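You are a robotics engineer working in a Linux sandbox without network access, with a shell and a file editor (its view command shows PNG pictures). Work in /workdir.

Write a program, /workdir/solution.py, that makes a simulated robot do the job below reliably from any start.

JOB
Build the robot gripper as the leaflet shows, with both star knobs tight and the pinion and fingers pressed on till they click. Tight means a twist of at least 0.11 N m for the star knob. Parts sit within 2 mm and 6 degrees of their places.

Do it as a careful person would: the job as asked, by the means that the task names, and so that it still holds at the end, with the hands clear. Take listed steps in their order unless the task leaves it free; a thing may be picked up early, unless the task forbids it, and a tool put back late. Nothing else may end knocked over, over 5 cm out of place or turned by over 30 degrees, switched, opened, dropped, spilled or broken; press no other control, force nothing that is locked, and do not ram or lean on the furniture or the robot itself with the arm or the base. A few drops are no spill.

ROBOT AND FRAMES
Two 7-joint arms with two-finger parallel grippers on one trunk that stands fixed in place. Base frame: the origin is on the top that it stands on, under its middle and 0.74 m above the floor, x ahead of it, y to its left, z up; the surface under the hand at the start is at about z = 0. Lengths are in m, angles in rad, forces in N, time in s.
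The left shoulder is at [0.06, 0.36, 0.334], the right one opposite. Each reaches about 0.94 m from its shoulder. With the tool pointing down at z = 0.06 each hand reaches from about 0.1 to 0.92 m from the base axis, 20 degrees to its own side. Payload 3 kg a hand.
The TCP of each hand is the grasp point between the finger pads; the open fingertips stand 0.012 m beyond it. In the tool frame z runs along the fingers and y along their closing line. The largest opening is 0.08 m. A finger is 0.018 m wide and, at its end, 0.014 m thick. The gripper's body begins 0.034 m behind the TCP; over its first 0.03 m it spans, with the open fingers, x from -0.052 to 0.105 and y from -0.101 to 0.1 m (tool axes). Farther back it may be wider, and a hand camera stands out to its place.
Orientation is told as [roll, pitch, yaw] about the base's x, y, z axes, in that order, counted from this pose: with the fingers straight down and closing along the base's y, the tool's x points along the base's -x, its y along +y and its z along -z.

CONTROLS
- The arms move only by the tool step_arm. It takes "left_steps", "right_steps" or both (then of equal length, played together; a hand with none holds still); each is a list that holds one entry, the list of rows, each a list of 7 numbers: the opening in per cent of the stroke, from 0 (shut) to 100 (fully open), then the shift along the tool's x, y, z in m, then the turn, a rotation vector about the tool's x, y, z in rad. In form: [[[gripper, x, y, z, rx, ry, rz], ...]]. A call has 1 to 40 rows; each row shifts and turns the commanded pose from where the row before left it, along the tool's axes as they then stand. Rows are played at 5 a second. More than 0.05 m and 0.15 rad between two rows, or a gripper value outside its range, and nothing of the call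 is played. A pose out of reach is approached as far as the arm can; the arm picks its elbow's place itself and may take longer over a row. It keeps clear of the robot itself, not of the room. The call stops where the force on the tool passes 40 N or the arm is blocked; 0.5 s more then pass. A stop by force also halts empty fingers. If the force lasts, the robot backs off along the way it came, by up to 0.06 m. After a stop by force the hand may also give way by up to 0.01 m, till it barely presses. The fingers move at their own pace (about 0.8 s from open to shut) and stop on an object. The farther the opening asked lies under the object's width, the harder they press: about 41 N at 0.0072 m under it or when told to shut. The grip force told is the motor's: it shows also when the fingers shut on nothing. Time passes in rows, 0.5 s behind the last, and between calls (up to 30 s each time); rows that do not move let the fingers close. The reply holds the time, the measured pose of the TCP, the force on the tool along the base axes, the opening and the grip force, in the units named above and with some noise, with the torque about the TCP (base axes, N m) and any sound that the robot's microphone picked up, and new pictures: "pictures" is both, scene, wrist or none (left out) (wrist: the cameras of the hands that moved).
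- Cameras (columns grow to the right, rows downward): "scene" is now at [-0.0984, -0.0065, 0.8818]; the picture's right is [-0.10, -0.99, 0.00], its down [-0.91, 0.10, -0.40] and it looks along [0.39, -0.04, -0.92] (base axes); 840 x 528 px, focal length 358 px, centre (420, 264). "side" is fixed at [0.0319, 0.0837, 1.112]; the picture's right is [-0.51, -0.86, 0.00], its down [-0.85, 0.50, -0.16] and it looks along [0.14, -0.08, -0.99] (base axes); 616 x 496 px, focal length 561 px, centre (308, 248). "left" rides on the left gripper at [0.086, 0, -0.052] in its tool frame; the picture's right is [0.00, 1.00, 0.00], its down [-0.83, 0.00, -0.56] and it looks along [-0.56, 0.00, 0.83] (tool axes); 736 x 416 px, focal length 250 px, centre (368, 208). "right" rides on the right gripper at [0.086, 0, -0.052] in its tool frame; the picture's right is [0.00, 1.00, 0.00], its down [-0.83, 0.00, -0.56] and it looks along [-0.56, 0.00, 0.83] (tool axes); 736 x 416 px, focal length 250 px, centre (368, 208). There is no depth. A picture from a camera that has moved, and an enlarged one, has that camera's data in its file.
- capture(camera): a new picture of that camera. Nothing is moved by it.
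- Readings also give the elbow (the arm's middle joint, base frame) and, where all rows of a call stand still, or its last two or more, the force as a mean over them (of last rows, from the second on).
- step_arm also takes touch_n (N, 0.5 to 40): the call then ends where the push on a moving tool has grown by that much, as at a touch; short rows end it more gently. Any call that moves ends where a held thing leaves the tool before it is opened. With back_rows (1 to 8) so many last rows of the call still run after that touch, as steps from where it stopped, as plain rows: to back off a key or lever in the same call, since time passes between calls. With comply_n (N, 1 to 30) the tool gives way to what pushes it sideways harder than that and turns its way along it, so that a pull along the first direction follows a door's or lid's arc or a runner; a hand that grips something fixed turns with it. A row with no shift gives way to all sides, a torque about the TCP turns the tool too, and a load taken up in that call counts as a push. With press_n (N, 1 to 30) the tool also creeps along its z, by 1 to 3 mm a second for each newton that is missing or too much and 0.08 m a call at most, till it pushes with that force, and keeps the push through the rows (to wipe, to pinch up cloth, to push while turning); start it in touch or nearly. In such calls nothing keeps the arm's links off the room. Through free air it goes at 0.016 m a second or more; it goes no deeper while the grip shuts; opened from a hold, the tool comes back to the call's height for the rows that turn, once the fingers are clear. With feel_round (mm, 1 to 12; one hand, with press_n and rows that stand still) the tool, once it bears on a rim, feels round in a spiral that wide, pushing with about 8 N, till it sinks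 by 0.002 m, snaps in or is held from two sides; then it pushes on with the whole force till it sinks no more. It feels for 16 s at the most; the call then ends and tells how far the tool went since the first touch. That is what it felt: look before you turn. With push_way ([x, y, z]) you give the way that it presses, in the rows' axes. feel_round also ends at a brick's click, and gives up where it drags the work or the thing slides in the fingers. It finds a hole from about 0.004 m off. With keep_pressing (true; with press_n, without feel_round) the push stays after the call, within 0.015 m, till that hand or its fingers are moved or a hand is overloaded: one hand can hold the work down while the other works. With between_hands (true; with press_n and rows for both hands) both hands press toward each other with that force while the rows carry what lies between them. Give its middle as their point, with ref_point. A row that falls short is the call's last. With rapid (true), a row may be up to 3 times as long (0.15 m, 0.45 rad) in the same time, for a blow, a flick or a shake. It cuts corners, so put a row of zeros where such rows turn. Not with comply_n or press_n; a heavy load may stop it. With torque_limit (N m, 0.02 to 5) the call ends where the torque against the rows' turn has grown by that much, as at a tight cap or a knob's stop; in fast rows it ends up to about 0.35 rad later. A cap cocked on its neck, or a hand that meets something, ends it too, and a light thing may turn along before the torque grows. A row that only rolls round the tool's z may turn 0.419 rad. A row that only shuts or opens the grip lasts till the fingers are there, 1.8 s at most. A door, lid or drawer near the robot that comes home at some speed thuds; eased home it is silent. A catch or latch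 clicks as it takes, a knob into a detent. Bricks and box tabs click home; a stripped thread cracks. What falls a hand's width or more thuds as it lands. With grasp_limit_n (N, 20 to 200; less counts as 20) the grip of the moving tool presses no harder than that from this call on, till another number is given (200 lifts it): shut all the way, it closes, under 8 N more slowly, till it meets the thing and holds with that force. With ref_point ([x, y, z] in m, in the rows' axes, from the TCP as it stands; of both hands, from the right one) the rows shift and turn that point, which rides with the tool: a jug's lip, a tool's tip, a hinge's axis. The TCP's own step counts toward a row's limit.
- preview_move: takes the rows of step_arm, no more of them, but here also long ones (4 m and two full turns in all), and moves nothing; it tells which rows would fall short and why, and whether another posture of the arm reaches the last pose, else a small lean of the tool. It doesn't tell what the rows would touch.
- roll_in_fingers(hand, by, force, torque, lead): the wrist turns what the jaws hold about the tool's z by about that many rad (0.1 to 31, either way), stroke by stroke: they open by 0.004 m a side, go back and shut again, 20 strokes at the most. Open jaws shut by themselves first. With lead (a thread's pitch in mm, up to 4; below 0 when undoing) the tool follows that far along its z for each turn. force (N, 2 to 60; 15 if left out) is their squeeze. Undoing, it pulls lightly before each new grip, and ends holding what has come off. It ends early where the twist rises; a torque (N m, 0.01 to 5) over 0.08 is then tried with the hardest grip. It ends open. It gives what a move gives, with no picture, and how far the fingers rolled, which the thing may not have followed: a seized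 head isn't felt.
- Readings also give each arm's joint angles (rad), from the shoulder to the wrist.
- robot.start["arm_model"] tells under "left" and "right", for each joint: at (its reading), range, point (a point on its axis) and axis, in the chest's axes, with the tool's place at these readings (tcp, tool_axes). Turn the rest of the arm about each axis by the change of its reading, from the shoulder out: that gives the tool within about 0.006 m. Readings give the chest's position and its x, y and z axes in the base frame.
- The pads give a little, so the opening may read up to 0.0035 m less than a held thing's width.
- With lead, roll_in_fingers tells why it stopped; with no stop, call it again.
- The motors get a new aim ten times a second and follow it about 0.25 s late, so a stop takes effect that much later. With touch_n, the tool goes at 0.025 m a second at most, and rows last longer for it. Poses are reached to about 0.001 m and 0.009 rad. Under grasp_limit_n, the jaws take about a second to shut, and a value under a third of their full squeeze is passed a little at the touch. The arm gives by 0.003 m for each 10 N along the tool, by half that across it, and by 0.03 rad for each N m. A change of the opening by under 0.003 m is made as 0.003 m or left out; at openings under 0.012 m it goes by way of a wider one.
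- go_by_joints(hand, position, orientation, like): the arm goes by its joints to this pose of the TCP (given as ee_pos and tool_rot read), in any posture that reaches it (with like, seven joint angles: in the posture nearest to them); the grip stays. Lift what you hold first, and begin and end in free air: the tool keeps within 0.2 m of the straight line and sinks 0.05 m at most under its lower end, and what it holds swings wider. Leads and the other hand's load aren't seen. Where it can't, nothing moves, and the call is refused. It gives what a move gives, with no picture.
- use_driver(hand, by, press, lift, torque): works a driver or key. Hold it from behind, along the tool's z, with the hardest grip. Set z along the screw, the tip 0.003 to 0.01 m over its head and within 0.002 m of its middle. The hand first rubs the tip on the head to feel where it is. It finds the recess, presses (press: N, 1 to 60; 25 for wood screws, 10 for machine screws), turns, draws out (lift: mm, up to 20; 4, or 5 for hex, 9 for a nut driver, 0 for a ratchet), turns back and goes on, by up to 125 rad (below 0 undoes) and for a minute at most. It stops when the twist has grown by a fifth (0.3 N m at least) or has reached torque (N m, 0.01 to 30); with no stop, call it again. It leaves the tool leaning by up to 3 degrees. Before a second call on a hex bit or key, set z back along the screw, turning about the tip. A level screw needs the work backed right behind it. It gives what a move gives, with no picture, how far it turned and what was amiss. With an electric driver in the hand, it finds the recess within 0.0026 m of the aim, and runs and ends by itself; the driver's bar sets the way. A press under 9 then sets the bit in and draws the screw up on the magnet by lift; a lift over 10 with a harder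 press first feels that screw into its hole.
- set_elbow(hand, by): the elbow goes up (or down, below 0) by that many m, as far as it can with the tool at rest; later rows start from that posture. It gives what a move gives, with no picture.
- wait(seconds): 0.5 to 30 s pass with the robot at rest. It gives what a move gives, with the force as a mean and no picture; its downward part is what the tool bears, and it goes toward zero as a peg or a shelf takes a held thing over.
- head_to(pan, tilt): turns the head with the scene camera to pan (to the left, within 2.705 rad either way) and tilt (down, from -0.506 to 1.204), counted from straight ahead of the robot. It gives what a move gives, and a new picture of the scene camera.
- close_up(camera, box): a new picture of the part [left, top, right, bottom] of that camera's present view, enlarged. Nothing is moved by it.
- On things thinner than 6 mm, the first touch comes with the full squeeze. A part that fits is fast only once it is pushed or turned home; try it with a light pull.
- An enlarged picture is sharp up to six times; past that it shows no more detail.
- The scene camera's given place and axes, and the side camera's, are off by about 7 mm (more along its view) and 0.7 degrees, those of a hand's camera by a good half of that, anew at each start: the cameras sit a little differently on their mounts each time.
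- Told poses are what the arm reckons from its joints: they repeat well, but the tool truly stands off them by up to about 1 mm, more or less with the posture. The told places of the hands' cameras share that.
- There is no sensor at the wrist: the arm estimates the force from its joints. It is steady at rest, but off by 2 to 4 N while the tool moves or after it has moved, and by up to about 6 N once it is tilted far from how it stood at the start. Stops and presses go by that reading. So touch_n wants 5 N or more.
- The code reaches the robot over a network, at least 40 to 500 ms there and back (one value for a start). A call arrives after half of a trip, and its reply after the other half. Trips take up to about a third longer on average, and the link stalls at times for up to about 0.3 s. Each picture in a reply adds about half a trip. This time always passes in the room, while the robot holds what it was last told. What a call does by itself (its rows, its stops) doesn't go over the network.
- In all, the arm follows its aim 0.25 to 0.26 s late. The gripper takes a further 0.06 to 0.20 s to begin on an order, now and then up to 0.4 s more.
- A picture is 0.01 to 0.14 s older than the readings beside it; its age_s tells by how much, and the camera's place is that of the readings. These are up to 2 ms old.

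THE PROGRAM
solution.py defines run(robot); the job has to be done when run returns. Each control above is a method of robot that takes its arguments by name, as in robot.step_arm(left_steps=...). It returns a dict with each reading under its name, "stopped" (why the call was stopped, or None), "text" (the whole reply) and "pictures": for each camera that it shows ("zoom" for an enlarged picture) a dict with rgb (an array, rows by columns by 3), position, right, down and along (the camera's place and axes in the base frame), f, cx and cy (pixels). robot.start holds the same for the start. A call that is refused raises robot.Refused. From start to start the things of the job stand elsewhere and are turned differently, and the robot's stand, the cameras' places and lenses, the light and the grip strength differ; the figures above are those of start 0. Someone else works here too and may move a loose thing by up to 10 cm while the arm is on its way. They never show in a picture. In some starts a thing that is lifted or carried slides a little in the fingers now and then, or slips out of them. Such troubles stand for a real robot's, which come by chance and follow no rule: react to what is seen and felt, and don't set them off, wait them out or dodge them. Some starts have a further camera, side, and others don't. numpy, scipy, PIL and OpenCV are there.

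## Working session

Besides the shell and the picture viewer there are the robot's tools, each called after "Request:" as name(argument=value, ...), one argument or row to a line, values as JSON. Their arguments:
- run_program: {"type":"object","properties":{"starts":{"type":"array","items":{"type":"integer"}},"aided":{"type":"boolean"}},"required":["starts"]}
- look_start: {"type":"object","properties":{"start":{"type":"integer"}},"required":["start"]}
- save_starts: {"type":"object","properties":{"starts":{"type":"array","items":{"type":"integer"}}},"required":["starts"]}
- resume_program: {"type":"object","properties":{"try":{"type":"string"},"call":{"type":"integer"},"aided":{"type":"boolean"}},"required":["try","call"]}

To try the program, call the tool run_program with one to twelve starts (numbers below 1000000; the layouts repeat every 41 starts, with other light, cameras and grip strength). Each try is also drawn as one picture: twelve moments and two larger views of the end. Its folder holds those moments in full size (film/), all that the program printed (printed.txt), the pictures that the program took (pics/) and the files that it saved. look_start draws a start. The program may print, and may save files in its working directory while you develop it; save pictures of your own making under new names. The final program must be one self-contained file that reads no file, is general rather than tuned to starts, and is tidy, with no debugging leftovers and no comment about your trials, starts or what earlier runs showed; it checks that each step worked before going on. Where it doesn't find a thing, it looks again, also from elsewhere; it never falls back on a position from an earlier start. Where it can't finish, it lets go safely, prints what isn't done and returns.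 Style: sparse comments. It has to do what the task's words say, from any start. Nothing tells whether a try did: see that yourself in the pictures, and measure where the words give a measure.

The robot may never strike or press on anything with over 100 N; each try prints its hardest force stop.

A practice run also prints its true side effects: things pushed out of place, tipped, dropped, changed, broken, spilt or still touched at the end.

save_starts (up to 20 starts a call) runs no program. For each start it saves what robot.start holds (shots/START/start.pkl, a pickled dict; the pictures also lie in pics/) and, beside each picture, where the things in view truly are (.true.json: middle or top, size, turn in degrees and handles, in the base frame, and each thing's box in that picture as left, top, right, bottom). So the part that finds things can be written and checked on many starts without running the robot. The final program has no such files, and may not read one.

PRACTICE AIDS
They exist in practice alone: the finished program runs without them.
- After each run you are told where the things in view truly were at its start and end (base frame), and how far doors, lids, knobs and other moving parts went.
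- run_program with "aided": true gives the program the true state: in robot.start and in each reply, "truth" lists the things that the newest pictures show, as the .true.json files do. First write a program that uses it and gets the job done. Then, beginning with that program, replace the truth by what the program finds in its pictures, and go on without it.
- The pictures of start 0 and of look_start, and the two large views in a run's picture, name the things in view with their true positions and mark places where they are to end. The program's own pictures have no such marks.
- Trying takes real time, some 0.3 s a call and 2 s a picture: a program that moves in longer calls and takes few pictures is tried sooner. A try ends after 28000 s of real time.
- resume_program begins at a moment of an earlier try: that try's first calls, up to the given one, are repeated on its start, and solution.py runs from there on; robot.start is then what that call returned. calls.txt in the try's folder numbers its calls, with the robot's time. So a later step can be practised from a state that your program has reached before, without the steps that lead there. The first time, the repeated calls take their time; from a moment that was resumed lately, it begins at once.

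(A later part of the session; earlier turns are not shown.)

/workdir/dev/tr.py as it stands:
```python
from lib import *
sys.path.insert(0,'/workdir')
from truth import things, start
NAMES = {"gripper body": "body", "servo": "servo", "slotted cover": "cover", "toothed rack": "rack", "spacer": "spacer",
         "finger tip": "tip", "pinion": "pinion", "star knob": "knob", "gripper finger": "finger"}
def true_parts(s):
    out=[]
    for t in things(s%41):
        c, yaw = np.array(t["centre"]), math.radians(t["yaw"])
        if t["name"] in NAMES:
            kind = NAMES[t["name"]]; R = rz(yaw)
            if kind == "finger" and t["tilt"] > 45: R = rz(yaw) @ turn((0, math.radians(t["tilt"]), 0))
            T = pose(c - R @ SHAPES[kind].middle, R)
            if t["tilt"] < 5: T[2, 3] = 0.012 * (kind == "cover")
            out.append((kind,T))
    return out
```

```bash
cd /workdir && cat src/65_scout.py dev/hooks.py dev/x6.py; ls dev
```

```text
# ---------------------------------------------------------------- looking for things

CELLS = np.array(list(itertools.product(np.arange(-0.04, 0.66, 0.02), np.arange(-0.9, 0.62, 0.02), [0.01])))
SURE = 0.33


def overlap(a, b, margin):
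    """Whether the middle of one of two things lies in the other, as seen from above."""
    return any(clearance(s.boxes(), t.boxes()[0][0][:3, 3] * [1, 1, 0] + np.linspace(0, 0.02, 5)[:, None] * UP).min() < margin
               for s, t in ((a, b), (b, a)))


class Scout(Rig):
    def __init__(self, robot):
        super().__init__(robot)
        self.tone, self.decoys, self.body = None, [], None

    def head_view(self, pan=0.0):
        return View(self.link.call("head_to", pan=pan, tilt=1.2)["pictures"]["scene"])

    def survey(self):
        """Clears the view, then finds the kit and all that stands around it."""
        self.things, self.bulky, self.clutter = [], [], [Clutter(at(600), (0.44, 2.4, 0.29))]
        for arm in self.arms:
            arm.glide(pose((-0.04, 0, max(0.36 - arm.T[2, 3], 0))) @ arm.T)
        for arm in self.arms:
            self.park(arm)
        views = {"scene": self.head_view(), **{arm.hand: arm.wide() for arm in self.arms}}
        self.tone, self.clutter = table_tone(views["scene"]), []
        masks = {view: colours(view, self.tone) for view in views.values()}
        seen = [(score, thing, view) for view in masks for score, thing in bulky_things(view, masks[view])]
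        for score, thing, view in sorted(seen, key=lambda s: -s[0]):
            if all(dist(thing.T[:2, 3], t.T[:2, 3]) > (0.4 if t.kind == thing.kind else 0.15) for t in self.bulky):
                thing.refit(view, masks[view])
                self.bulky.append(thing)
                note("bulky", thing.kind, view.tool is None, round(score, 2), thing.T[:2, 3], round(math.degrees(heading(thing.T))))  #DEV
        cells = CELLS
        for camera, view in views.items():
            cells = self.scan(camera, view, cells, SHAPES)
        for view in masks:
            self.map_clutter(view, masks[view])

    def map_clutter(self, view, masks):
        known = self.everything()
        for patch, P in islands(view, ~masks["wood"], masks["wood"], 100 * MM ** 2, 0.02, 0.6):
            outline = view.ground(cv2.findNonZero(patch)[:, 0], 0.008)[:, :2]
            middle, size, angle = cv2.minAreaRect(outline.astype(np.float32))
            steep = dist(P[:2], view.eye[:2]) < 1.2 * view.eye[2]
            if steep and max(size) < 0.17 and min(size) > 0.008 and masks["odd"][patch > 0].mean() > 0.3:
                thing = Clutter(pose((*middle, 0), rz(math.radians(angle))), (*size, min(0.8 * min(size), 0.06)), view)
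                if not any(overlap(thing, t, 0.005 if t.source is view else 0.02) for t in known):
                    self.clutter.append(thing)

    def scan(self, camera, view, cells, kinds):
        """Looks closely at those cells of the table that a wide picture shows, and gives back the others."""
        masks = colours(view, self.tone)
        px = float(view.scale(view.ground(view.size / 2)))
        table = masks["wood"].astype(np.uint8)
        for patch, _ in islands(view, ~masks["wood"], masks["wood"], 0, 0.02, 0.5):
            table |= cv2.dilate(patch, disc(2))
        self.record(view, view, [k for k in kinds if SHAPES[k].radius * px > 22])
        uv = view.project(cells)
        facing = unit(view.eye - cells)
        todo = view.shows(uv, 6) & (sample(table, uv) > 0) & (facing[:, 2] > 0.62) & (facing @ view.T[:3, 2] < -0.3)
        done = np.zeros(len(cells), bool)
        size = np.round(view.size * np.clip(0.75 * MM * px, 1 / 6, 0.6)).astype(int)
        corners = np.array(list(itertools.product(*(np.linspace(0, n, 25).astype(int) for n in view.size - size))))
        rim = np.minimum(0.025 * px, size / 8)
        inside = (np.abs(uv - (corners + size / 2)[:, None]) < size / 2 - rim).all(2)
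        while (inside @ (todo & ~done).astype(int)).max() > min(25, len(cells) // 20):
            best = (inside @ (todo & ~done).astype(int)).argmax()
            picture = self.link.zoom(camera, corners[best], size)
            picture = dict(picture, position=view.told[:3, 3])
            self.record(View(picture, offset(view.told, view.T), view.tool, view.screens), view, kinds)
            done |= inside[best] & todo
        return cells[~done]

    def record(self, view, source, kinds):
        masks = colours(view, self.tone)
        if self.body in self.things:
            view.screens = view.screens + [(self.body.shape, self.body.T)]
        for kind in kinds:
            rivals = self.loose(kind)
            shape = self.body.shape if kind == "body" and self.body and len(self.body.members) > 1 else None
            for merit, T in spot(view, masks, kind, shape):
                if kind in ("pinion", "knob") and T[2, 2] < -0.98:
                    T = T @ pose(R=turn((PI, 0, 0)))
                T = grounded(SHAPES[kind], T, RESTS[kind][0][2, 3])
                thing = Thing(kind, T, merit - 0.15 * (kind == "spacer" and T[2, 2] < 0.9), source)
                twins = [t for t in rivals if dist(t.middle, thing.middle) < 0.02 + thing.shape.radius / 2][:1]
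                rivals = [t for t in rivals if t not in twins]
                twins += [t for t in self.things if t.kind != kind and overlap(thing, t, 0.004)]
                refuted = any(k == kind and dist(P, thing.middle) < 0.02 for k, P in self.decoys)
                refuted |= any(clearance(t.boxes(), np.linspace(thing.middle, view.eye, 60)).min() == 0 for t in self.bulky)
                beaten = any(t.merit + 0.15 * (t.kind == kind and t.source is not source) > thing.merit for t in twins)
                if thing.merit > SURE and not refuted and not beaten:
                    note("  seen", kind, round(thing.merit, 2), thing.middle, "up", T[2, :3], round(math.degrees(heading(T))))  #DEV
                    self.things = [t for t in self.things if t not in twins] + [thing]
                    self.clutter = [c for c in self.clutter if not (c.source and overlap(c, thing, 0.005))]

    def loose(self, kind):
        return [t for t in self.things if t.kind == kind]

    def hover(self, P, height, count):
        """Yields an arm each time that its camera is over P, seeing it from another side."""
        options = [(c + self.effort(a, q) + 2 * (not a.calibrated), a, q, yaw)
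                   for a in self.arms for c, q, yaw in self.viewpoints(a, P, height)]
        for _ in range(count):
            if options:
                _, arm, q, yaw = min(options, key=lambda o: o[0])
                options = [o for o in options if abs(wrap(o[3] - yaw)) > 1.8]
                self.engage(arm, q)
                if not arm.load:
                    arm.jaws(0.08)
                yield arm

    def lookouts(self, near):
        """Yields (camera, wide picture, cells to scan) from one place after another, beginning near that place."""
        def around(P):
            return CELLS[np.linalg.norm(CELLS - P, axis=1) < 0.2]

        for arm in self.hover(near, 0.24, 2) if near is not None else ():
            yield arm.hand, arm.wide(), around(near)
        for arm in self.arms:
            self.park(arm)
        for pan in (0.9, -0.9) if near is None else ():
            yield "scene", self.head_view(pan), around(np.zeros(3))
        yield "scene", self.head_view(), CELLS
        for arm in self.arms:
            yield arm.hand, arm.wide(), CELLS
        places = [(0.12, 0.12), (0.12, -0.12), (0.4, 0.2), (0.4, -0.2), (0.3, -0.6), (0.3, 0.5), (0.1, -0.65)]
        for P in [t.middle * [1, 1, 0] for t in [self.body] if t] + [np.array([*p, 0]) for p in places]:
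            for arm in self.hover(P, 0.24, 2):
                yield arm.hand, arm.wide(), around(P)

    def search(self, kind, near=None):
        """Looks about until it sees a part of that kind that it didn't know of."""
        before = len(self.loose(kind))
        say("search", kind, near)  #DEV
        for camera, view, cells in self.lookouts(near):
            self.scan(camera, view, cells, [kind])
            if len(self.loose(kind)) > before:
                return
        raise Trouble(f"no {kind} is to be seen")

    def identify(self, arm, thing):
        """Measures a thing from close by, and gives the picture."""
        view = arm.look(thing.points(), 0.028 if thing.source else 0.012)
        masks = colours(view, self.tone)
        fits = []
        doubtful = arm.calibrated and thing.upright and thing.kind in ("body", "servo") and (thing.source or len(thing.members) == 1)
        for yaw in (0, PI) if doubtful else (0,):
            T, quality = slide(view, thing.shape, thing.T @ at(yaw=yaw), 0.012 if thing.source else 0.006, thing.spin)
            fits.append((quality * (1.1 if thing.upright else 1), T))
        if max(f[0] for f in fits) < 0.33 or thing is not self.body:
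            fits += spot(view, masks, thing.kind, thing.shape if len(thing.members) > 1 else None)
        others = [t.middle for t in self.loose(thing.kind) if t is not thing]
        merit, T = max((f for f in fits if all(dist(put(f[1], thing.shape.middle), P) > 0.015 for P in others)),
                       key=lambda f: f[0], default=(0, T))
        snap("see_" + thing.kind, view, [(thing.shape, T)])  #DEV
        note("identify", thing.kind, arm.hand, [round(f[0], 2) for f in fits], mm(put(T, thing.shape.middle) - thing.middle), "up", T[2, :3], "z", mm(T[2, 3]))  #DEV
        if merit < (0.2 if thing is self.body else 0.27):
            self.things.remove(thing)
            if thing.merit < 0.5:
                self.decoys.append((thing.kind, thing.middle))
            raise Lost(f"the {thing.kind} isn't where it was", thing.kind, thing.middle * [1, 1, 0] if thing.merit > 0.5 else None)
        self.correct(thing.source, (put(T, thing.shape.middle) - thing.middle) * [1, 1, 0])
        thing.T, thing.merit, thing.source = T, 1.0, None
        self.clutter = [c for c in self.clutter if not (c.source and overlap(c, thing, 0.005))]
        return view

    def correct(self, source, error):
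        """What one picture showed is off by about the same amount all over."""
        if source and dist(error) < source.slack:
            source.slack = 0.012
            for thing in self.everything():
                if thing.source is source:
                    thing.T = pose(error) @ thing.T

    def glance(self, arm, clutter=False):
        """Measures the leaflet or carton next to a hand anew and, if asked, maps what else lies there."""
        near = [t for t in self.bulky if clearance(t.boxes(), arm.T[:3, 3] - UP * 0.02) < 0.14]
        if arm.calibrated and (near or clutter):
            view = arm.wide()
            masks = colours(view, self.tone)
            for thing in near:
                thing.refit(view, masks)
            if clutter:
                self.map_clutter(view, masks)

    def calibrate(self, arm):
        """Finds how the hand's camera sits, from four views of the body."""
        if arm.calibrated:
            return
        body, views = self.body, []
        arm.jaws(0.08)
        sets = list(itertools.combinations(self.viewpoints(arm, body.middle, 0.11), 4))
        if not sets:
            raise Trouble(f"the {arm.hand} hand can't get over the body")
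        best = min(sets, key=lambda s: sum(o[0] for o in s) + 2 * abs(sum(np.exp(1j * o[2]) for o in s)))
        for _, q, _ in sorted(best, key=lambda o: o[1][6], reverse=bool(arm.q[6] > 0)):
            self.engage(arm, q)
            views.append(arm.look(body.points(), 0.012) if views else self.identify(arm, body))
        result = hand_eye(views, body.shape, lifted(body.T, -body.T[2, 3]))
        if result is None:
            raise Trouble("the views of the body don't agree")
        (arm.mount, body.T), arm.calibrated = result, True
        self.identify(arm, body)


import os, pickle, time as _time, json as _json
np.set_printoptions(precision=3, suppress=True, linewidth=200)
_LOG = open("log.txt", "w") if not os.path.exists("/workdir/dev/OFFLINE_" + str(os.getpid())) else None
_S = {"calls": 0, "t": 0.0, "pic": 0, "cap": 1000, "truth": []}


def note(*a):
    line = " ".join(str(x) for x in a)
    if _LOG:
        _LOG.write(f"[{_S['calls']} t{_S['t']:.0f}] {line}\n"); _LOG.flush()


def say(*a):
    note(*a); print(f"[{_S['calls']}]", *a)


def trace(control, arguments, reply):
    _S["calls"] += 1
    if _S["calls"] > _S["cap"]: raise SystemError("too many calls")
    _S["t"] = reply.get("time", _S["t"])
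    if reply.get("truth"): _S["truth"] = reply["truth"]
    if control not in ("close_up", "capture"):
        extra = [l for l in reply["text"].splitlines() if not l.startswith(("left_", "right_", "time", "chest", "head pan", "left joints", "right joints"))]
        extra = " | ".join(extra)
        if extra.strip(): note("      >", control, {k: v for k, v in arguments.items() if not k.endswith("steps") and k not in ("like", "position", "orientation")}, extra[:500])


def snap(name, view, items):
    im = view.rgb[..., ::-1].copy()
    for k, (shape, T) in enumerate(items):
        idx, uv, n, w = view.edges(shape, T, margin=0)
        for p in uv[::2]:
            cv2.circle(im, (int(round(p[0] * 16)), int(round(p[1] * 16))), 12, [(0, 255, 0), (255, 0, 255), (255, 255, 0), (0, 255, 255)][k % 4], -1, cv2.LINE_AA, 4)
    if view.tool is not None: im = im[::-1, ::-1]
    cv2.imwrite(f"s{_S['calls']:04d}_{name}.jpg", im, [cv2.IMWRITE_JPEG_QUALITY, 90])
    pickle.dump(dict(told=view.told, T=view.T, f=view.f, c=view.c, tool=view.tool, poses=[T for _, T in items]), open(f"s{_S['calls']:04d}_{name}.pkl", "wb"))
VERBOSE = False


def mm(x): return np.round(np.asarray(x) * 1000, 1)


def dump(job, name, left=None):
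    state = dict(left=left, tone=job.tone, decoys=job.decoys, clicks=job.link.clicks - job.clicks,
                 things=[(t.kind, t.T, t.merit, t.source is not None, t.members, t is job.body) for t in job.things],
                 bulky=[(t.kind, t.T) for t in job.bulky], clutter=[(t.T, t.size) for t in job.clutter],
                 arms=[dict(mount=a.mount, calibrated=a.calibrated, opening=a.opening, gaps=a.gaps[-30:], aim=a.aim) for a in job.arms],
                 q=[a.q for a in job.arms], loads=[a.load and (a.load.kind, a.hold, tuple(a.grip)) for a in job.arms],
                 now={k: v for k, v in job.link.now.items() if k not in ("pictures", "truth")})
    pickle.dump(state, open(f"c{_S['calls']:04d}_{name.split()[-1]}.state", "wb"))


def restore(job, state):
    class Source: slack = 0.012
    job.tone, job.decoys, job.things = state["tone"], state["decoys"], []
    for kind, T, merit, source, members, is_body in state["things"]:
        t = Thing(kind, T, merit, Source() if source else None); t.members = members; t.set_member(0, *members[0])
        job.things.append(t)
        if is_body: job.body = t
    job.bulky = [Bulky(k, (*T[:2, 3], heading(T))) for k, T in state["bulky"]]
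    job.clutter = [Clutter(T, size) for T, size in state["clutter"]]
    for a, d in zip(job.arms, state["arms"]): vars(a).update(d)


STATE = None
def resumed(job, tasks):
    if not STATE: return tasks
    restore(job, STATE)
    return tasks[-STATE["left"]:]
def checkpoint(job, name, left): note("##", name); dump(job, name, left)
def tell(r):
    return " | ".join(l for l in r["text"].splitlines() if not l.startswith(("left_", "right_", "time", "chest", "head pan", "left joints", "right joints")))[:600]
HOLDS = [at(-68, 0, 53) @ pose(R=turn((0, -math.radians(tilt), 0)) @ rz(side) @ DOWN)
         for side, tilts in ((PI, (55, 62, 70)), (0, (35, 45))) for tilt in tilts]
CIRCLE = np.array([at(yaw=k * PI / 8) for k in range(16)])
def yaws(arm):
    arm.look(JOB.body.points(), 0.0)
    return [(t["name"][:9], t["centre"][2], t["yaw"]) for t in _S["truth"] if t["name"] in ("star knob", "gripper body") and t["centre"][2] > 0.02]
def tighten(self, n):
    global JOB; JOB = self
    body, (way, steep) = self.body, self.go_over(n, FITS["knob"].grips)
    arm, holder = way.arm, self.other(way.arm)
    arm.glide(lifted(body.T @ way.seat @ way.grip.T, 18 * MM), 0.005, touch_n=12)
    body.T, _ = triangulate(steep, arm.look(body.points(), 0.0), body.shape, body.T, body.spin)
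    axis = (body.T @ way.seat)[:3, 3]
    for k in range(5): self.stroke(arm, n, axis)
    self.follow(arm, n)
    T = body.T
    goal, hand = pose(axis + UP * 0.018, arm.aim[:3, :3]), hand_balls(0.03)
    beside = list(arm_balls(arm.hand, arm.q, hand)) + list(carried(goal @ CIRCLE, hand))
    space = self.space(holder, 0.07, self.used_by(n), beside)
    found = []
    for hold in (at(yaw=PI * (STEPS[n].seat[0, 3] < 0)) @ H for H in HOLDS):
        lane = space.lane(T @ hold, -0.06 * (T @ hold)[:3, 2])
        if lane: found.append((lane[0], lane[1], hold))
    say("holds", len(found))
    _, q, hold = min(found, key=lambda f: f[0])
    holder.jaws(0.07); self.travel(holder, q)
    holder.glide(T @ hold, 0.005, touch_n=12); say("held", holder.shut(0.056))
    self.follow(arm, n)
    axis = (body.T @ way.seat)[:3, 3]
    arm.roll(self.roll_range(arm, n)[0] + 1.5)
    arm.settle(pose(axis + UP * 0.018, arm.aim[:3, :3]), 0.005, touch_n=15)
    say("before", yaws(arm))
    for tq in (0.05, 0.11, 0.11, 0.15, 0.2, 0.3, 0.4, 0.55, 0.75, 1.0):
        for _ in range(3):
            r = self.link.call("roll_in_fingers", hand=arm.hand, by=6, force=15, torque=tq, lead=0.8)
            say(tq, tell(r), yaws(arm), mm(offset(body.T @ way.seat, arm.T)[:3]))
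            if "stopped:" in r["text"]: break
        if "crack" in r["text"]: break
    raise SystemError("done")
Job.tighten = tighten
allmock.sh
base.py
body.pkl
body2.pkl
diag.py
ed.py
hooks.py
lib.py
mock.py
pmodels.py
probe_data.pkl
resume.py
st.py
state66.pkl
t1.py
t10.py
t11.py
t12.py
t13.py
t14.py
t15.py
t16.py
t17.py
t18.py
t19.py
t2.py
t20.py
t21.py
t22.py
t23.py
t24.py
t25.py
t26.py
t3.py
t30.py
t31.py
t32.py
t33.py
t34.py
t35.py
t36.py
t37.py
t4.py
t5.py
t6.py
t7.py
t8.py
t9.py
tr.py
tri.py
util.py
x0.py
x1.py
x2.py
x3.py
x4.py
x4s.py
x5.py
x6.py
x7.py
xres.py
```

```bash
cd /workdir && cat dev/mock.py dev/allmock.sh dev/resume.py dev/ed.py; ls runs | tail -12; cat runs/025*/printed.txt | cut -c1-330 | head -60
```

```text
"""Kinematic mock: vision returns the belief, the arms follow by IK. usage: mock.py [-v] layouts..."""
import sys, time, os
os.environ["OMP_NUM_THREADS"] = os.environ["OPENBLAS_NUM_THREADS"] = "1"
sys.path.insert(0, '/workdir/dev')
import lib
from tr import true_parts, things, start, NAMES
g = vars(lib)
globals().update({k: v for k, v in g.items() if not k.startswith('__')})
V = '-v' in sys.argv
EV = []
def ev(*a):
    line = " ".join(map(str, a))
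    if line not in EV[-3:]: EV.append(line)
    if V: print(*a)
g['note'] = (lambda *a: print("   ", *a) if not str(a[0]).startswith(("   rows", "   swing")) else None) if V else (lambda *a: None)
g['say'] = ev
g['_S'] = {"truth": []}
g['dump'] = lambda *a: None
g['resumed'] = lambda job, tasks: tasks
g['checkpoint'] = lambda job, name, left: ev("##", name) if V else None
g['print'] = ev


class Fake:
    class Refused(Exception): pass
    def __init__(self, s):
        st = start(s); self.pictures = st["pictures"]
        self.q = {h: SIGN[h] * np.array(st[h + "_joint angles"]) + ZERO[h] for h in HANDS}
        self.w = {h: 0.08 for h in HANDS}; self.expect = 0; self.t = 0; self.n = 0; self.short = 0
        self.aim = {h: chain(h, self.q[h])[7] for h in HANDS}
        self.start = dict(self.reply(), pictures=self.pictures)
    def reply(self, text="", stopped=None):
        self.n += 1
        if self.n > 1500: raise SystemError("too many calls")
        r = dict(text=text, stopped=stopped, time=self.t)
        for h in HANDS:
            T = chain(h, self.q[h])[7]
            r.update({h + "_ee_pos": T[:3, 3], h + "_tool_rot": Rotation.from_matrix(T[:3, :3] @ DOWN).as_euler("xyz"), h + "_grip_width": self.w[h],
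                      h + "_joint angles": (self.q[h] - ZERO[h]) * SIGN[h], h + "_contact_force": np.zeros(3)})
        return r
    def ik(self, h, T):
        q = self.q[h]
        f = postures(h, T, q7=np.clip(q[6] + np.linspace(-0.5, 0.5, 101), -2.85, 2.85), margin=0.0)
        if not len(f): return None
        b = f[np.linalg.norm(f - q, axis=1).argmin()]
        return b if dist(b, q) < 0.7 or apart(h, b, q) < 0.06 else None
    def step_arm(self, left_steps=None, right_steps=None, **o):
        h = "left" if left_steps else "right"; rows = (left_steps or right_steps)[0]
        assert 1 <= len(rows) <= 40
        for r in rows:
            assert 0 <= r[0] <= 100 and dist(r[1:4]) <= 0.05 and dist(r[4:]) <= (0.419 if dist(r[1:6]) < 1e-9 else 0.15), r
            self.aim[h] = nudge(self.aim[h], np.array(r[1:]))
            q = self.ik(h, self.aim[h]) if dist(r[1:6]) > 1e-9 else self.q[h] + np.eye(7)[6] * r[6]
            if q is not None and abs(q[6]) > 2.87: q = None
            if q is None: self.short += 1; V and ev("  SHORT", h, np.round(self.aim[h][:3, 3], 3), np.round(self.q[h], 2))
            else: self.q[h] = q
            self.w[h] = r[0] * 0.0008 if r[0] > 0 else self.w[h] if self.w[h] <= self.expect + 1e-6 or self.held.get(h) else self.expect
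            self.held[h] = r[0] == 0
            self.t += max(0.2, dist(r[1:4]) / 0.025 * ("touch_n" in o))
        self.t += 0.8
        return self.reply("heard: snap" if "press_n" in o else "")
    held = {}
    def go_by_joints(self, hand, position, orientation, like):
        q = SIGN[hand] * np.array(like) + ZERO[hand]
        self.t += 1.5 + np.abs(q - self.q[hand]).max() * 1.0
        self.q[hand] = q; self.aim[hand] = chain(hand, q)[7]
        return self.reply()
    def roll_in_fingers(self, hand, by, **o):
        self.t += 20 if by < 10 else 130; self.w[hand] = 0.029; self.held[hand] = False
        return self.reply("rose to the torque" if by > 10 else "")


class Blind:
    def __init__(self, tool): self.screens, self.tool = [], tool
def look(self, *a, **k): self.link.robot.t += 0.5; self.link.robot.n += 1; return Blind(self.T)
Arm.look = look
_shut = Arm.shut
def shut(self, width): self.link.robot.expect = width; return _shut(self, width)
Arm.shut = shut
g['triangulate'] = lambda steep, low, shape, T, spin: (T, 1.0)
g['slide'] = lambda view, shape, T, *a, **k: (T, 1.0)
g['hand_eye'] = lambda views, shape, T: (np.zeros(6), T)
Job.glance = lambda *a, **k: None
Job.has_slid = lambda *a: False
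def measure(self, view, n, ranges):
    kind, S = self.body.members[n]
    return (lifted(S, -0.8 * MM) if kind == "knob" else S), 1.0
Job.measure = measure
def follow(self, arm, n, turns=(0,)):
    if len(turns) > 1: self.body.T = self.body.T @ STEPS[n].seat @ at(yaw=-0.02) @ inv(STEPS[n].seat)
    return arm.look()
Job.follow = follow
def identify(self, arm, thing):
    thing.source, thing.merit = None, 1.0
    return arm.look()
Job.identify = identify
def search(self, kind, near=None): raise SystemError("search " + kind)
Job.search = search
def survey(self):
    self.things, self.bulky, self.clutter = [], [], [Clutter(at(600), (0.44, 2.4, 0.29))]
    for arm in self.arms: arm.glide(pose((-0.04, 0, max(0.36 - arm.T[2, 3], 0))) @ arm.T)
    for arm in self.arms: self.park(arm)
    self.clutter = []
    populate(self, LAYOUT)
def populate(self, s):
    for kind, T in true_parts(s):
        self.things.append(Thing(kind, grounded(SHAPES[kind], T, RESTS[kind][0][2, 3]), 0.6, object()))
    for t in things(s):
        c, yaw = np.array(t["centre"]), math.radians(t["yaw"])
        if t["name"] == "leaflet":
            a = wrap(yaw + PI / 2, PI); self.bulky.append(Bulky("leaflet", (*(c[:2] - 0.0965 * np.array([math.cos(a), math.sin(a)])), a)))
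        elif "carton of" in t["name"]: self.bulky.append(Bulky("carton", (*c[:2], wrap(yaw, PI / 2))))
        elif t["name"] not in NAMES and t["foot_top_z"][1] > 0:
            self.clutter.append(Clutter(pose((*c[:2], 0), rz(yaw)), (*t["size"][:2], t["foot_top_z"][1])))
    ev("missing", [k for k, n in (("body",1),("servo",1),("pinion",1),("rack",2),("spacer",2),("cover",1),("knob",2),("finger",2),("tip",2)) if len(self.loose(k)) < n]) if len(self.things) < 14 else None
Job.survey = survey
_shift = Job.shift
def shift(self, thing, prospect):
    before = thing.T; t0 = time.process_time()
    r = _shift(self, thing, prospect)
    ev("shift", thing.kind, r, "up" if thing.T[2, 2] > before[2, 2] + 0.3 else "", np.round(thing.T[:2, 3], 2), f"{time.process_time() - t0:.0f}s")
    return r
Job.shift = shift

if __name__ == "__main__":
    for LAYOUT in [int(a) for a in sys.argv[1:] if a.isdigit()]:
        EV.clear(); Fake.held = {}; robot = Fake(LAYOUT); t0 = time.process_time()
        try: lib.run(robot)
        except SystemError as e: ev("ABORT", e)
        print(f"L{LAYOUT} calls {robot.n} t {robot.t:.0f} short {robot.short} cpu {time.process_time() - t0:.0f} |", " | ".join(e[:150] for e in EV[:30]) if not V else "", flush=True)
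cd /workdir
L=${@:-$(seq 0 40)}
echo $L | tr ' ' '\n' | timeout 570 xargs -P2 -n1 python dev/mock.py > /tmp/m0.txt 2>&1
sort -V /tmp/m0.txt | sed 's/Not done.*//; s/shift finger True up/F/g; s/The gripper is built./OK/; s/site \[[^|]*None | //; s/shift //g; s/ True / /g; s/ *0.031//g; s/TROUBLE Trouble/!/g; s/\(\.[0-9][0-9]\)[0-9]\{5,\}/\1/g; s/  */ /g; s/Stopped, since.*/STOP/' | cut -c1-380
"""resume.py statefile [extra.py]: builds a solution that goes on from a checkpoint"""
import sys, base64, subprocess, os
f=sys.argv[1]; n=int(os.path.basename(f)[1:5])
open('/workdir/dev/xres.py','w').write(f'''import base64
STATE = pickle.loads(base64.b64decode({base64.b64encode(open(f,"rb").read())!r}))
_S["calls"] = {n}
_run = run
def run(robot):
    robot.start = dict(STATE["now"], pictures={{}})
    _run(robot)
''')
subprocess.run(['python','/workdir/build.py','/workdir/dev/xres.py']+sys.argv[2:])
print('resume at call',n)
def sub(f,a,b):
    f='/workdir/'+f; s=open(f).read(); assert s.count(a)==1,(f,s.count(a),a); open(f,'w').write(s.replace(a,b))
def cut(f,a,b,new=''):
    """replaces from the start of a up to (not including) b"""
    f='/workdir/'+f; s=open(f).read(); assert s.count(a)==1,(f,s.count(a),a); i=s.index(a); j=s.index(b,i+1) if b else len(s)
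    open(f,'w').write(s[:i]+new+s[j:])
022_start9
023_start25
023_start5
023_start9
024_start0
024_start2
024_start25
024_start26
024_start5
024_start9
025_start9
026_start9
[253] holds 0
[253] TROUBLE ValueError('min() iterable argument is empty') Traceback (most recent call last):
  File "solution.py", line 2087, in persist
    step()
    ~~~~^^
  File "solution.py", line 2244, in tighten
    _, q, hold = min(found, key=lambda f: f[0])
                 ~~~^^^^^^^^^^^^^^^^^^^^^^^^^^^
ValueError: min() iterable argument is empty

[296] TROUBLE Trouble('the left hand was stopped as it turned') 
[372] TROUBLE Trouble("the jaws don't get round the knob") 
[448] holds 1
[454] held True
[458] before [('gripper b', 0.03, -139.0), ('star knob', 0.059, 173.0)]
[460] 0.05 stops so far: 1, the hardest at 40 N | fingers rolled: 0.471 | strokes: 2 | stopped: the twist at the wrist rose to the torque asked for [('gripper b', 0.03, -139.0), ('star knob', 0.059, 136.0)] [ 0.1  1.5 10.9]
[462] 0.11 stops so far: 1, the hardest at 40 N | fingers rolled: 1.571 | strokes: 2 | stopped: the twist at the wrist rose to the torque asked for [('gripper b', 0.03, -139.0), ('star knob', 0.059, 43.0)] [ 0.7  0.7 10.9]
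[464] 0.11 stops so far: 1, the hardest at 40 N | fingers rolled: 0.035 | strokes: 2 | stopped: the twist at the wrist rose to the torque asked for [('gripper b', 0.03, -139.0), ('star knob', 0.059, 39.0)] [ 0.7  0.1 10.8]
[466] 0.15 stops so far: 1, the hardest at 40 N | fingers rolled: 0.401 | strokes: 2 | stopped: the twist at the wrist rose to the torque asked for [('gripper b', 0.03, -139.0), ('star knob', 0.059, 37.0)] [ 1.1  0.2 10.8]
[468] 0.2 stops so far: 1, the hardest at 40 N | fingers rolled: 6.004 | strokes: 4 [('gripper b', 0.03, -139.0), ('star knob', 0.059, 8.0)] [ 0.8  0.8 11.9]
[470] 0.2 stops so far: 1, the hardest at 40 N | fingers rolled: 6.004 | strokes: 6 [('gripper b', 0.03, -139.0), ('star knob', 0.059, 8.0)] [ 1.1  1.1 12.6]
[472] 0.2 stops so far: 1, the hardest at 40 N | fingers rolled: 6.004 | strokes: 4 [('gripper b', 0.03, -139.0), ('star knob', 0.059, 8.0)] [ 0.6  0.9 13.3]
[474] 0.3 stops so far: 1, the hardest at 40 N | fingers rolled: 3.77 | strokes: 4 | stopped: the twist at the wrist rose to the torque asked for [('gripper b', 0.03, -139.0), ('star knob', 0.059, 9.0)] [-0.1  0.4 14.2]
[476] 0.4 stops so far: 1, the hardest at 40 N | fingers rolled: 2.897 | strokes: 4 | stopped: it turns too hard, or the strokes slip, at about 0.30 N m [('gripper b', 0.03, -139.0), ('star knob', 0.059, 10.0)] [-0.5  0.5 15. ]
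[478] 0.55 stops so far: 1, the hardest at 40 N | fingers rolled: 6.004 | strokes: 4 [('gripper b', 0.03, -139.0), ('star knob', 0.059, 8.0)] [-0.2  0.7 15.6]
[480] 0.55 stops so far: 1, the hardest at 40 N | fingers rolled: 6.004 | strokes: 4 [('gripper b', 0.03, -139.0), ('star knob', 0.059, 8.0)] [-0.1  1.7 17.3]
[482] 0.55 stops so far: 1, the hardest at 40 N | fingers rolled: 6.004 | strokes: 4 [('gripper b', 0.03, -139.0), ('star knob', 0.059, 8.0)] [ 0.6  1.1 18.5]
[484] 0.75 stops so far: 1, the hardest at 40 N | fingers rolled: 3.142 | strokes: 4 | stopped: it turns too hard, or the strokes slip, at about 0.20 N m [('gripper b', 0.03, -139.0), ('star knob', 0.059, 12.0)] [ 0.   0.3 19.4]
[486] 1.0 stops so far: 1, the hardest at 40 N | fingers rolled: 6.004 | strokes: 4 [('gripper b', 0.03, -139.0), ('star knob', 0.059, 8.0)] [-0.1  0.7 20.6]
[488] 1.0 stops so far: 1, the hardest at 40 N | fingers rolled: 6.004 | strokes: 4 [('gripper b', 0.03, -139.0), ('star knob', 0.059, 8.0)] [ 0.5  1.1 21.7]
[490] 1.0 stops so far: 1, the hardest at 40 N | fingers rolled: 6.004 | strokes: 4 [('gripper b', 0.03, -139.0), ('star knob', 0.059, 8.0)] [ 0.2  1.2 21.5]
Traceback (most recent call last):
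  File "solution.py", line 2217, in run
    _run(robot)
    ~~~~^^^^^^^
  File "solution.py", line 2126, in run
    trouble = job.persist(step)
  File "solution.py", line 2087, in persist
    step()
    ~~~~^^
  File "solution.py", line 2258, in tighten
    raise SystemError("done")
SystemError: done
```

```bash
cd /workdir && grep -n "follow\|## \|member knob" runs/024_start5/log.txt | cut -c1-260 | sed -n 8,70p
```

```text
297:[260 t371] ## fitting a cover
338:[297 t426] ## fitting a knob
361:[317 t458]   member knob 0.66 [  -0.1    0.4    3.5    0.     0.  1097.8]
362:[317 t458] ## tightening a knob
368:[323 t470]   follow 0.52 [ 0.  -0.2  0.   0.   0.  -0.6] tcp [ 0.2  0.2 35.4] q7 -2.53 [-1.5  0.2  2.4] [-0.04 -0.03  0.05] 0.0264 [(0.03, 9.0), (0.064, 162.0)]
369:[323 t470]   member knob 0.46 [   0.     0.     4.1    0.     0.  1114. ]
377:[331 t482]   follow 0.51 [ -0.6  -0.4   0.    0.    0.  -10. ] tcp [ 1.1  1.5 34. ] q7 2.1 [-0.3 -0.8  0.1] [ 0.02 -0.15  0.24] 0.0273 [(0.03, 9.0), (0.063, -140.0)]
378:[331 t482]   member knob 0.46 [   0.    -0.     3.3    0.     0.  1081.5]
386:[339 t494]   follow 0.51 [ 0.7  0.3  0.   0.   0.  16.9] tcp [-1.  -0.3 34.1] q7 2.59 [0.3 0.8 0.4] [-0.22 -0.02  0.16] 0.0273 [(0.03, 10.0), (0.062, -55.0)]
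387:[339 t494]   member knob 0.24 [  -0.    -0.     2.8    0.     0.  1600.2]
395:[347 t506]   follow 0.51 [-0.4  1.1  0.   0.   0.  -4. ] tcp [ 0.5 -0.9 34. ] q7 2.66 [-1.5  0.6  0.5] [-0.19 -0.51  0.06] 0.0273 [(0.03, 10.0), (0.062, 55.0)]
396:[347 t506]   member knob 0.49 [  -0.    -0.     2.2    0.     0.  1316.8]
404:[355 t519]   follow 0.5 [  0.7  -2.4   0.    0.    0.  -77.3] tcp [-0.9  1.8 35. ] q7 2.64 [-0.4  1.   1.4] [-0.29  0.06 -0.02] 0.0276 [(0.03, 5.0), (0.061, 121.0)]
405:[355 t519]   member knob 0.47 [  -0.    -0.     1.5    0.     0.  1511.8]
413:[363 t532]   follow 0.49 [-1.   1.3  0.   0.   0.   5.6] tcp [ 0.5  1.2 34. ] q7 2.71 [-0.6  0.9 -0.2] [-0.03 -0.13  0.05] 0.027 [(0.03, 6.0), (0.06, 174.0)]
414:[363 t532]   member knob 0.44 [  -0.    -0.     0.8    0.     0.  1392.6]
422:[371 t543]   follow 0.52 [-0.2  0.6  0.   0.   0.   5.9] tcp [ 0.8  0.6 33.9] q7 -1.01 [-0.6  1.  -0.2] [-0.18 -0.03  0.01] 0.0276 [(0.03, 6.0), (0.06, 112.0)]
423:[371 t543]   member knob 0.54 [  -0.    -0.     0.8    0.     0.  1327.7]
431:[379 t551]   follow 0.51 [0.2 0.  0.  0.  0.  0.6] tcp [ 0.6  0.8 33.6] q7 -0.99 [-1.1 -0.4 -0.7] [ 0.08 -0.08 -0.01] 0.0273 [(0.03, 6.0), (0.06, 52.0)]
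432:[379 t551]   member knob 0.51 [  -0.    -0.     0.7    0.     0.  1329. ]
438:[385 t559]   follow 0.49 [ 0.5 -0.5  0.   0.   0.  -0.8] tcp [ 0.8  0.6 17.9] q7 -1.74 [-7.   4.5 20.3] [-0.13  0.02  0.09] 0.0186 [(0.03, 6.0), (0.06, 38.0)]
440:[387 t561]   follow 0.44 [-0.4  0.1  0.   0.   0.   1.7] tcp [ 0.9  0.3 17.8] q7 -1.52 [-3.7  0.4 18.6] [-0.19  0.08  0.05] 0.0186 [(0.03, 6.0), (0.06, 24.0)]
442:[389 t562]   follow 0.43 [0.3 0.  0.  0.  0.  0.3] tcp [ 0.4 -0.3 17.9] q7 -1.3 [-1.5  1.3 22.6] [0.1  0.01 0.13] 0.0186 [(0.03, 6.0), (0.06, 10.0)]
444:[391 t564]   follow 0.42 [ 0.2 -0.1  0.   0.   0.  -0.5] tcp [ 0.3 -0.4 17.8] q7 -1.08 [-4.   3.4 19.9] [-0.3  -0.15  0.09] 0.0186 [(0.03, 6.0), (0.06, -5.0)]
446:[393 t566]   follow 0.42 [ 0.  -0.   0.   0.   0.   1.7] tcp [ 0.5 -0.6 17.7] q7 -0.86 [-6.7  3.2 19.6] [-0.17 -0.05 -0.1 ] 0.0186 [(0.03, 6.0), (0.06, -19.0)]
448:[395 t568]   follow 0.4 [ 0.  -0.2  0.   0.   0.  -3.1] tcp [ 0.1 -0.5 17.6] q7 -0.64 [-4.9  0.6 17.9] [-0.14  0.05  0.12] 0.0186 [(0.03, 6.0), (0.06, -33.0)]
450:[397 t570]   follow 0.35 [-0.4  0.1  0.   0.   0.  -1. ] tcp [ 0.4 -0.5 17.4] q7 -0.43 [-4.4  0.2 22.1] [0.08 0.34 0.06] 0.0186 [(0.03, 6.0), (0.06, -47.0)]
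452:[399 t572]   follow 0.48 [0.4 0.1 0.  0.  0.  0. ] tcp [-0.1 -0.6 17.3] q7 -0.21 [-6.3  2.  18.2] [-0.26 -0.02 -0.08] 0.0186 [(0.03, 6.0), (0.06, -62.0)]
454:[401 t574]   follow 0.4 [ 0.1 -0.3  0.   0.   0.   0.9] tcp [-0.1 -0.2 17.2] q7 0.02 [-5.8 -1.5 19.6] [0.07 0.18 0.04] 0.0186 [(0.03, 6.0), (0.06, -76.0)]
457:[404 t577]   follow 0.49 [ 0.6  0.2  0.   0.   0.  -1.6] tcp [-1.1  1.7 28. ] q7 0.05 [-1.8  0.   1. ] [-0.12 -0.11  0.14] 0.0276 [(0.03, 6.0), (0.06, -76.0)]
458:[404 t577]   member knob 0.46 [  -0.    -0.     0.5    0.     0.  1203.2]
464:[410 t585]   follow 0.41 [  0.9   0.3   0.    0.    0.  -85.5] tcp [-0.4  0.1 12.6] q7 -1.63 [-4.5  0.1 18.4] [-0.01 -0.16  0.32] 0.0183 [(0.03, 1.0), (0.06, -90.0)]
469:[414 t590]   member knob 0.57 [   1.3   -0.5   -0.7    0.     0.  1039.2]
470:[414 t590] ## fitting a knob
493:[434 t624]   member knob 0.58 [ -0.4   0.6   3.1   0.    0.  878.6]
494:[434 t624] ## tightening a knob
501:[441 t638]   follow 0.46 [-0.1  0.   0.   0.   0.   0.6] tcp [ 0.3 -0.5 35.2] q7 -2.65 [-0.5 -0.5  1.7] [ 0.07 -0.07  0.11] 0.0264 [(0.03, 1.0), (0.064, 21.0), (0.06, -90.0)]
502:[441 t638]   member knob 0.5 [  0.    0.    3.9   0.    0.  876.7]
510:[449 t650]   follow 0.43 [ 0.1 -0.9  0.   0.   0.   1.2] tcp [ 0.4  1.7 34.7] q7 2.25 [-1.3  0.3 -0.1] [-0.22 -0.21  0.13] 0.0276 [(0.03, 1.0), (0.063, 87.0), (0.06, -90.0)]
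511:[449 t650]   member knob 0.45 [  0.    0.    3.1   0.    0.  989.7]
519:[457 t662]   follow 0.22 [ -0.8  -1.    0.    0.    0.  -63. ] tcp [ 0.5  1.6 34.4] q7 2.37 [-0.3  0.8  0.4] [-0.14 -0.09  0.08] 0.0273 [(0.03, -4.0), (0.062, -176.0), (0.06, -95.0)]
520:[457 t662]   member knob 0.21 [  0.    0.    4.5   0.    0.  886.8]
528:[465 t675]   follow 0.41 [  0.    1.4   0.    0.    0.  -32.8] tcp [ 1.   0.3 34.3] q7 2.58 [-1.2  0.5  0.7] [-0.11  0.    0.08] 0.0273 [(0.03, -4.0), (0.062, -88.0), (0.06, -95.0)]
529:[465 t675]   member knob 0.28 [   0.     0.     2.1    0.     0.  1204.2]
537:[473 t688]   follow 0.41 [ 1.1 -0.6  0.   0.   0.  -8.9] tcp [-0.9  1.1 33.9] q7 2.66 [ 0.   0.  -0.1] [-0.04 -0.03  0.27] 0.027 [(0.03, -5.0), (0.061, -22.0), (0.06, -96.0)]
538:[473 t688]   member knob 0.42 [   0.     0.     1.5    0.     0.  1293.2]
546:[481 t702]   follow 0.45 [ -0.6   1.8   0.    0.    0.  -27.4] tcp [-0.4 -0.7 34.2] q7 2.65 [-1.9  1.4 -1.3] [-0.24 -0.22 -0.06] 0.0276 [(0.03, -7.0), (0.06, 39.0), (0.06, -97.0)]
547:[481 t702]   member knob 0.38 [   0.     0.     0.8    0.     0.  1370.2]
553:[487 t711]   follow 0.47 [ 0.5 -0.3  0.   0.   0.  -0.4] tcp [-0.5  0.2 17.5] q7 -1.85 [-3.6  3.9 19.5] [-0.13  0.16  0.15] 0.0183 [(0.03, -6.0), (0.06, 25.0), (0.06, -97.0)]
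555:[489 t713]   follow 0.53 [-0.3  0.   0.   0.   0.   2.7] tcp [-0.   0.2 17.5] q7 -1.62 [-4.5  6.5 19.2] [-0.24  0.08 -0.01] 0.0183 [(0.03, -6.0), (0.06, 11.0), (0.06, -97.0)]
557:[491 t715]   follow 0.51 [ 0.1 -0.2  0.   0.   0.   1.4] tcp [ 0.3  0.2 17.3] q7 -1.39 [-4.6  4.5 19.8] [0.11 0.05 0.01] 0.0183 [(0.03, -6.0), (0.06, -4.0), (0.06, -97.0)]
559:[493 t717]   follow 0.59 [0.  0.2 0.  0.  0.  1.5] tcp [ 0.3 -0.1 17.2] q7 -1.18 [-6.5  4.7 20.5] [0.13 0.02 0.05] 0.0183 [(0.03, -6.0), (0.06, -18.0), (0.06, -97.0)]
561:[495 t719]   follow 0.44 [ 0.1 -0.4  0.   0.   0.   0.3] tcp [ 0.3  0.3 17.2] q7 -0.96 [-5.9  4.7 20.6] [ 0.03 -0.06  0.14] 0.0183 [(0.03, -6.0), (0.06, -32.0), (0.06, -97.0)]
563:[497 t721]   follow 0.42 [-0.   0.2  0.   0.   0.  -0.3] tcp [ 0.4 -0.1 17.2] q7 -0.74 [-6.3  5.3 19.9] [-0.12  0.03  0.16] 0.0183 [(0.03, -6.0), (0.06, -46.0), (0.06, -97.0)]
565:[499 t723]   follow 0.41 [ 0.1 -0.1  0.   0.   0.   0.8] tcp [ 0.3 -0.1 17.1] q7 -0.52 [-4.5  4.9 20.6] [-0.05  0.11  0.07] 0.0183 [(0.03, -6.0), (0.06, -61.0), (0.06, -97.0)]
567:[501 t725]   follow 0.43 [0.1 0.  0.  0.  0.  0.8] tcp [ 0.2 -0.2 17. ] q7 -0.31 [-3.4  2.6 20.7] [0.2  0.12 0.19] 0.0183 [(0.03, -6.0), (0.06, -75.0), (0.06, -97.0)]
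569:[503 t726]   follow 0.45 [-0.1 -0.3  0.   0.   0.   0.8] tcp [ 0.3  0.1 16.9] q7 -0.09 [-2.3  4.3 18.6] [-0.08 -0.01  0.29] 0.0183 [(0.03, -6.0), (0.06, -89.0), (0.06, -97.0)]
572:[506 t730]   follow 0.41 [ 0.  -0.3  0.   0.   0.   1.5] tcp [-1.5  1.4 31.3] q7 0.02 [-0.4  1.  -1.4] [-0.4   0.09 -0.03] 0.0273 [(0.03, -6.0), (0.06, -89.0), (0.06, -97.0)]
573:[506 t730]   member knob 0.52 [   0.     0.     0.6    0.     0.  1171.7]
579:[512 t738]   follow 0.54 [-0.2  0.4  0.   0.   0.   0.8] tcp [-0.9  0.1 14.4] q7 -1.7 [-6.9  1.6 21.6] [-0.04 -0.16  0.09] 0.0183 [(0.03, -6.0), (0.06, -104.0), (0.06, -97.0)]
581:[514 t740]   follow 0.51 [ 0.2  0.   0.   0.   0.  -0.2] tcp [-1.   0.3 14.3] q7 -1.48 [-5.8  3.1 19.5] [0.04 0.09 0.2 ] 0.0183 [(0.03, -6.0), (0.06, -118.0), (0.06, -97.0)]
583:[516 t742]   follow 0.61 [ 0.  -0.3  0.   0.   0.  -0.8] tcp [-0.9  0.7 14.2] q7 -1.26 [-4.7  5.  20.1] [ 0.   -0.02 -0.11] 0.0183 [(0.03, -6.0), (0.06, -132.0), (0.06, -97.0)]
585:[518 t743]   follow 0.49 [ 0.1  0.1  0.   0.   0.  -0.4] tcp [-0.7  0.9 13.9] q7 -1.04 [-5.7  3.9 24.1] [0.13 0.04 0.11] 0.0183 [(0.03, -6.0), (0.06, -146.0), (0.06, -97.0)]
```

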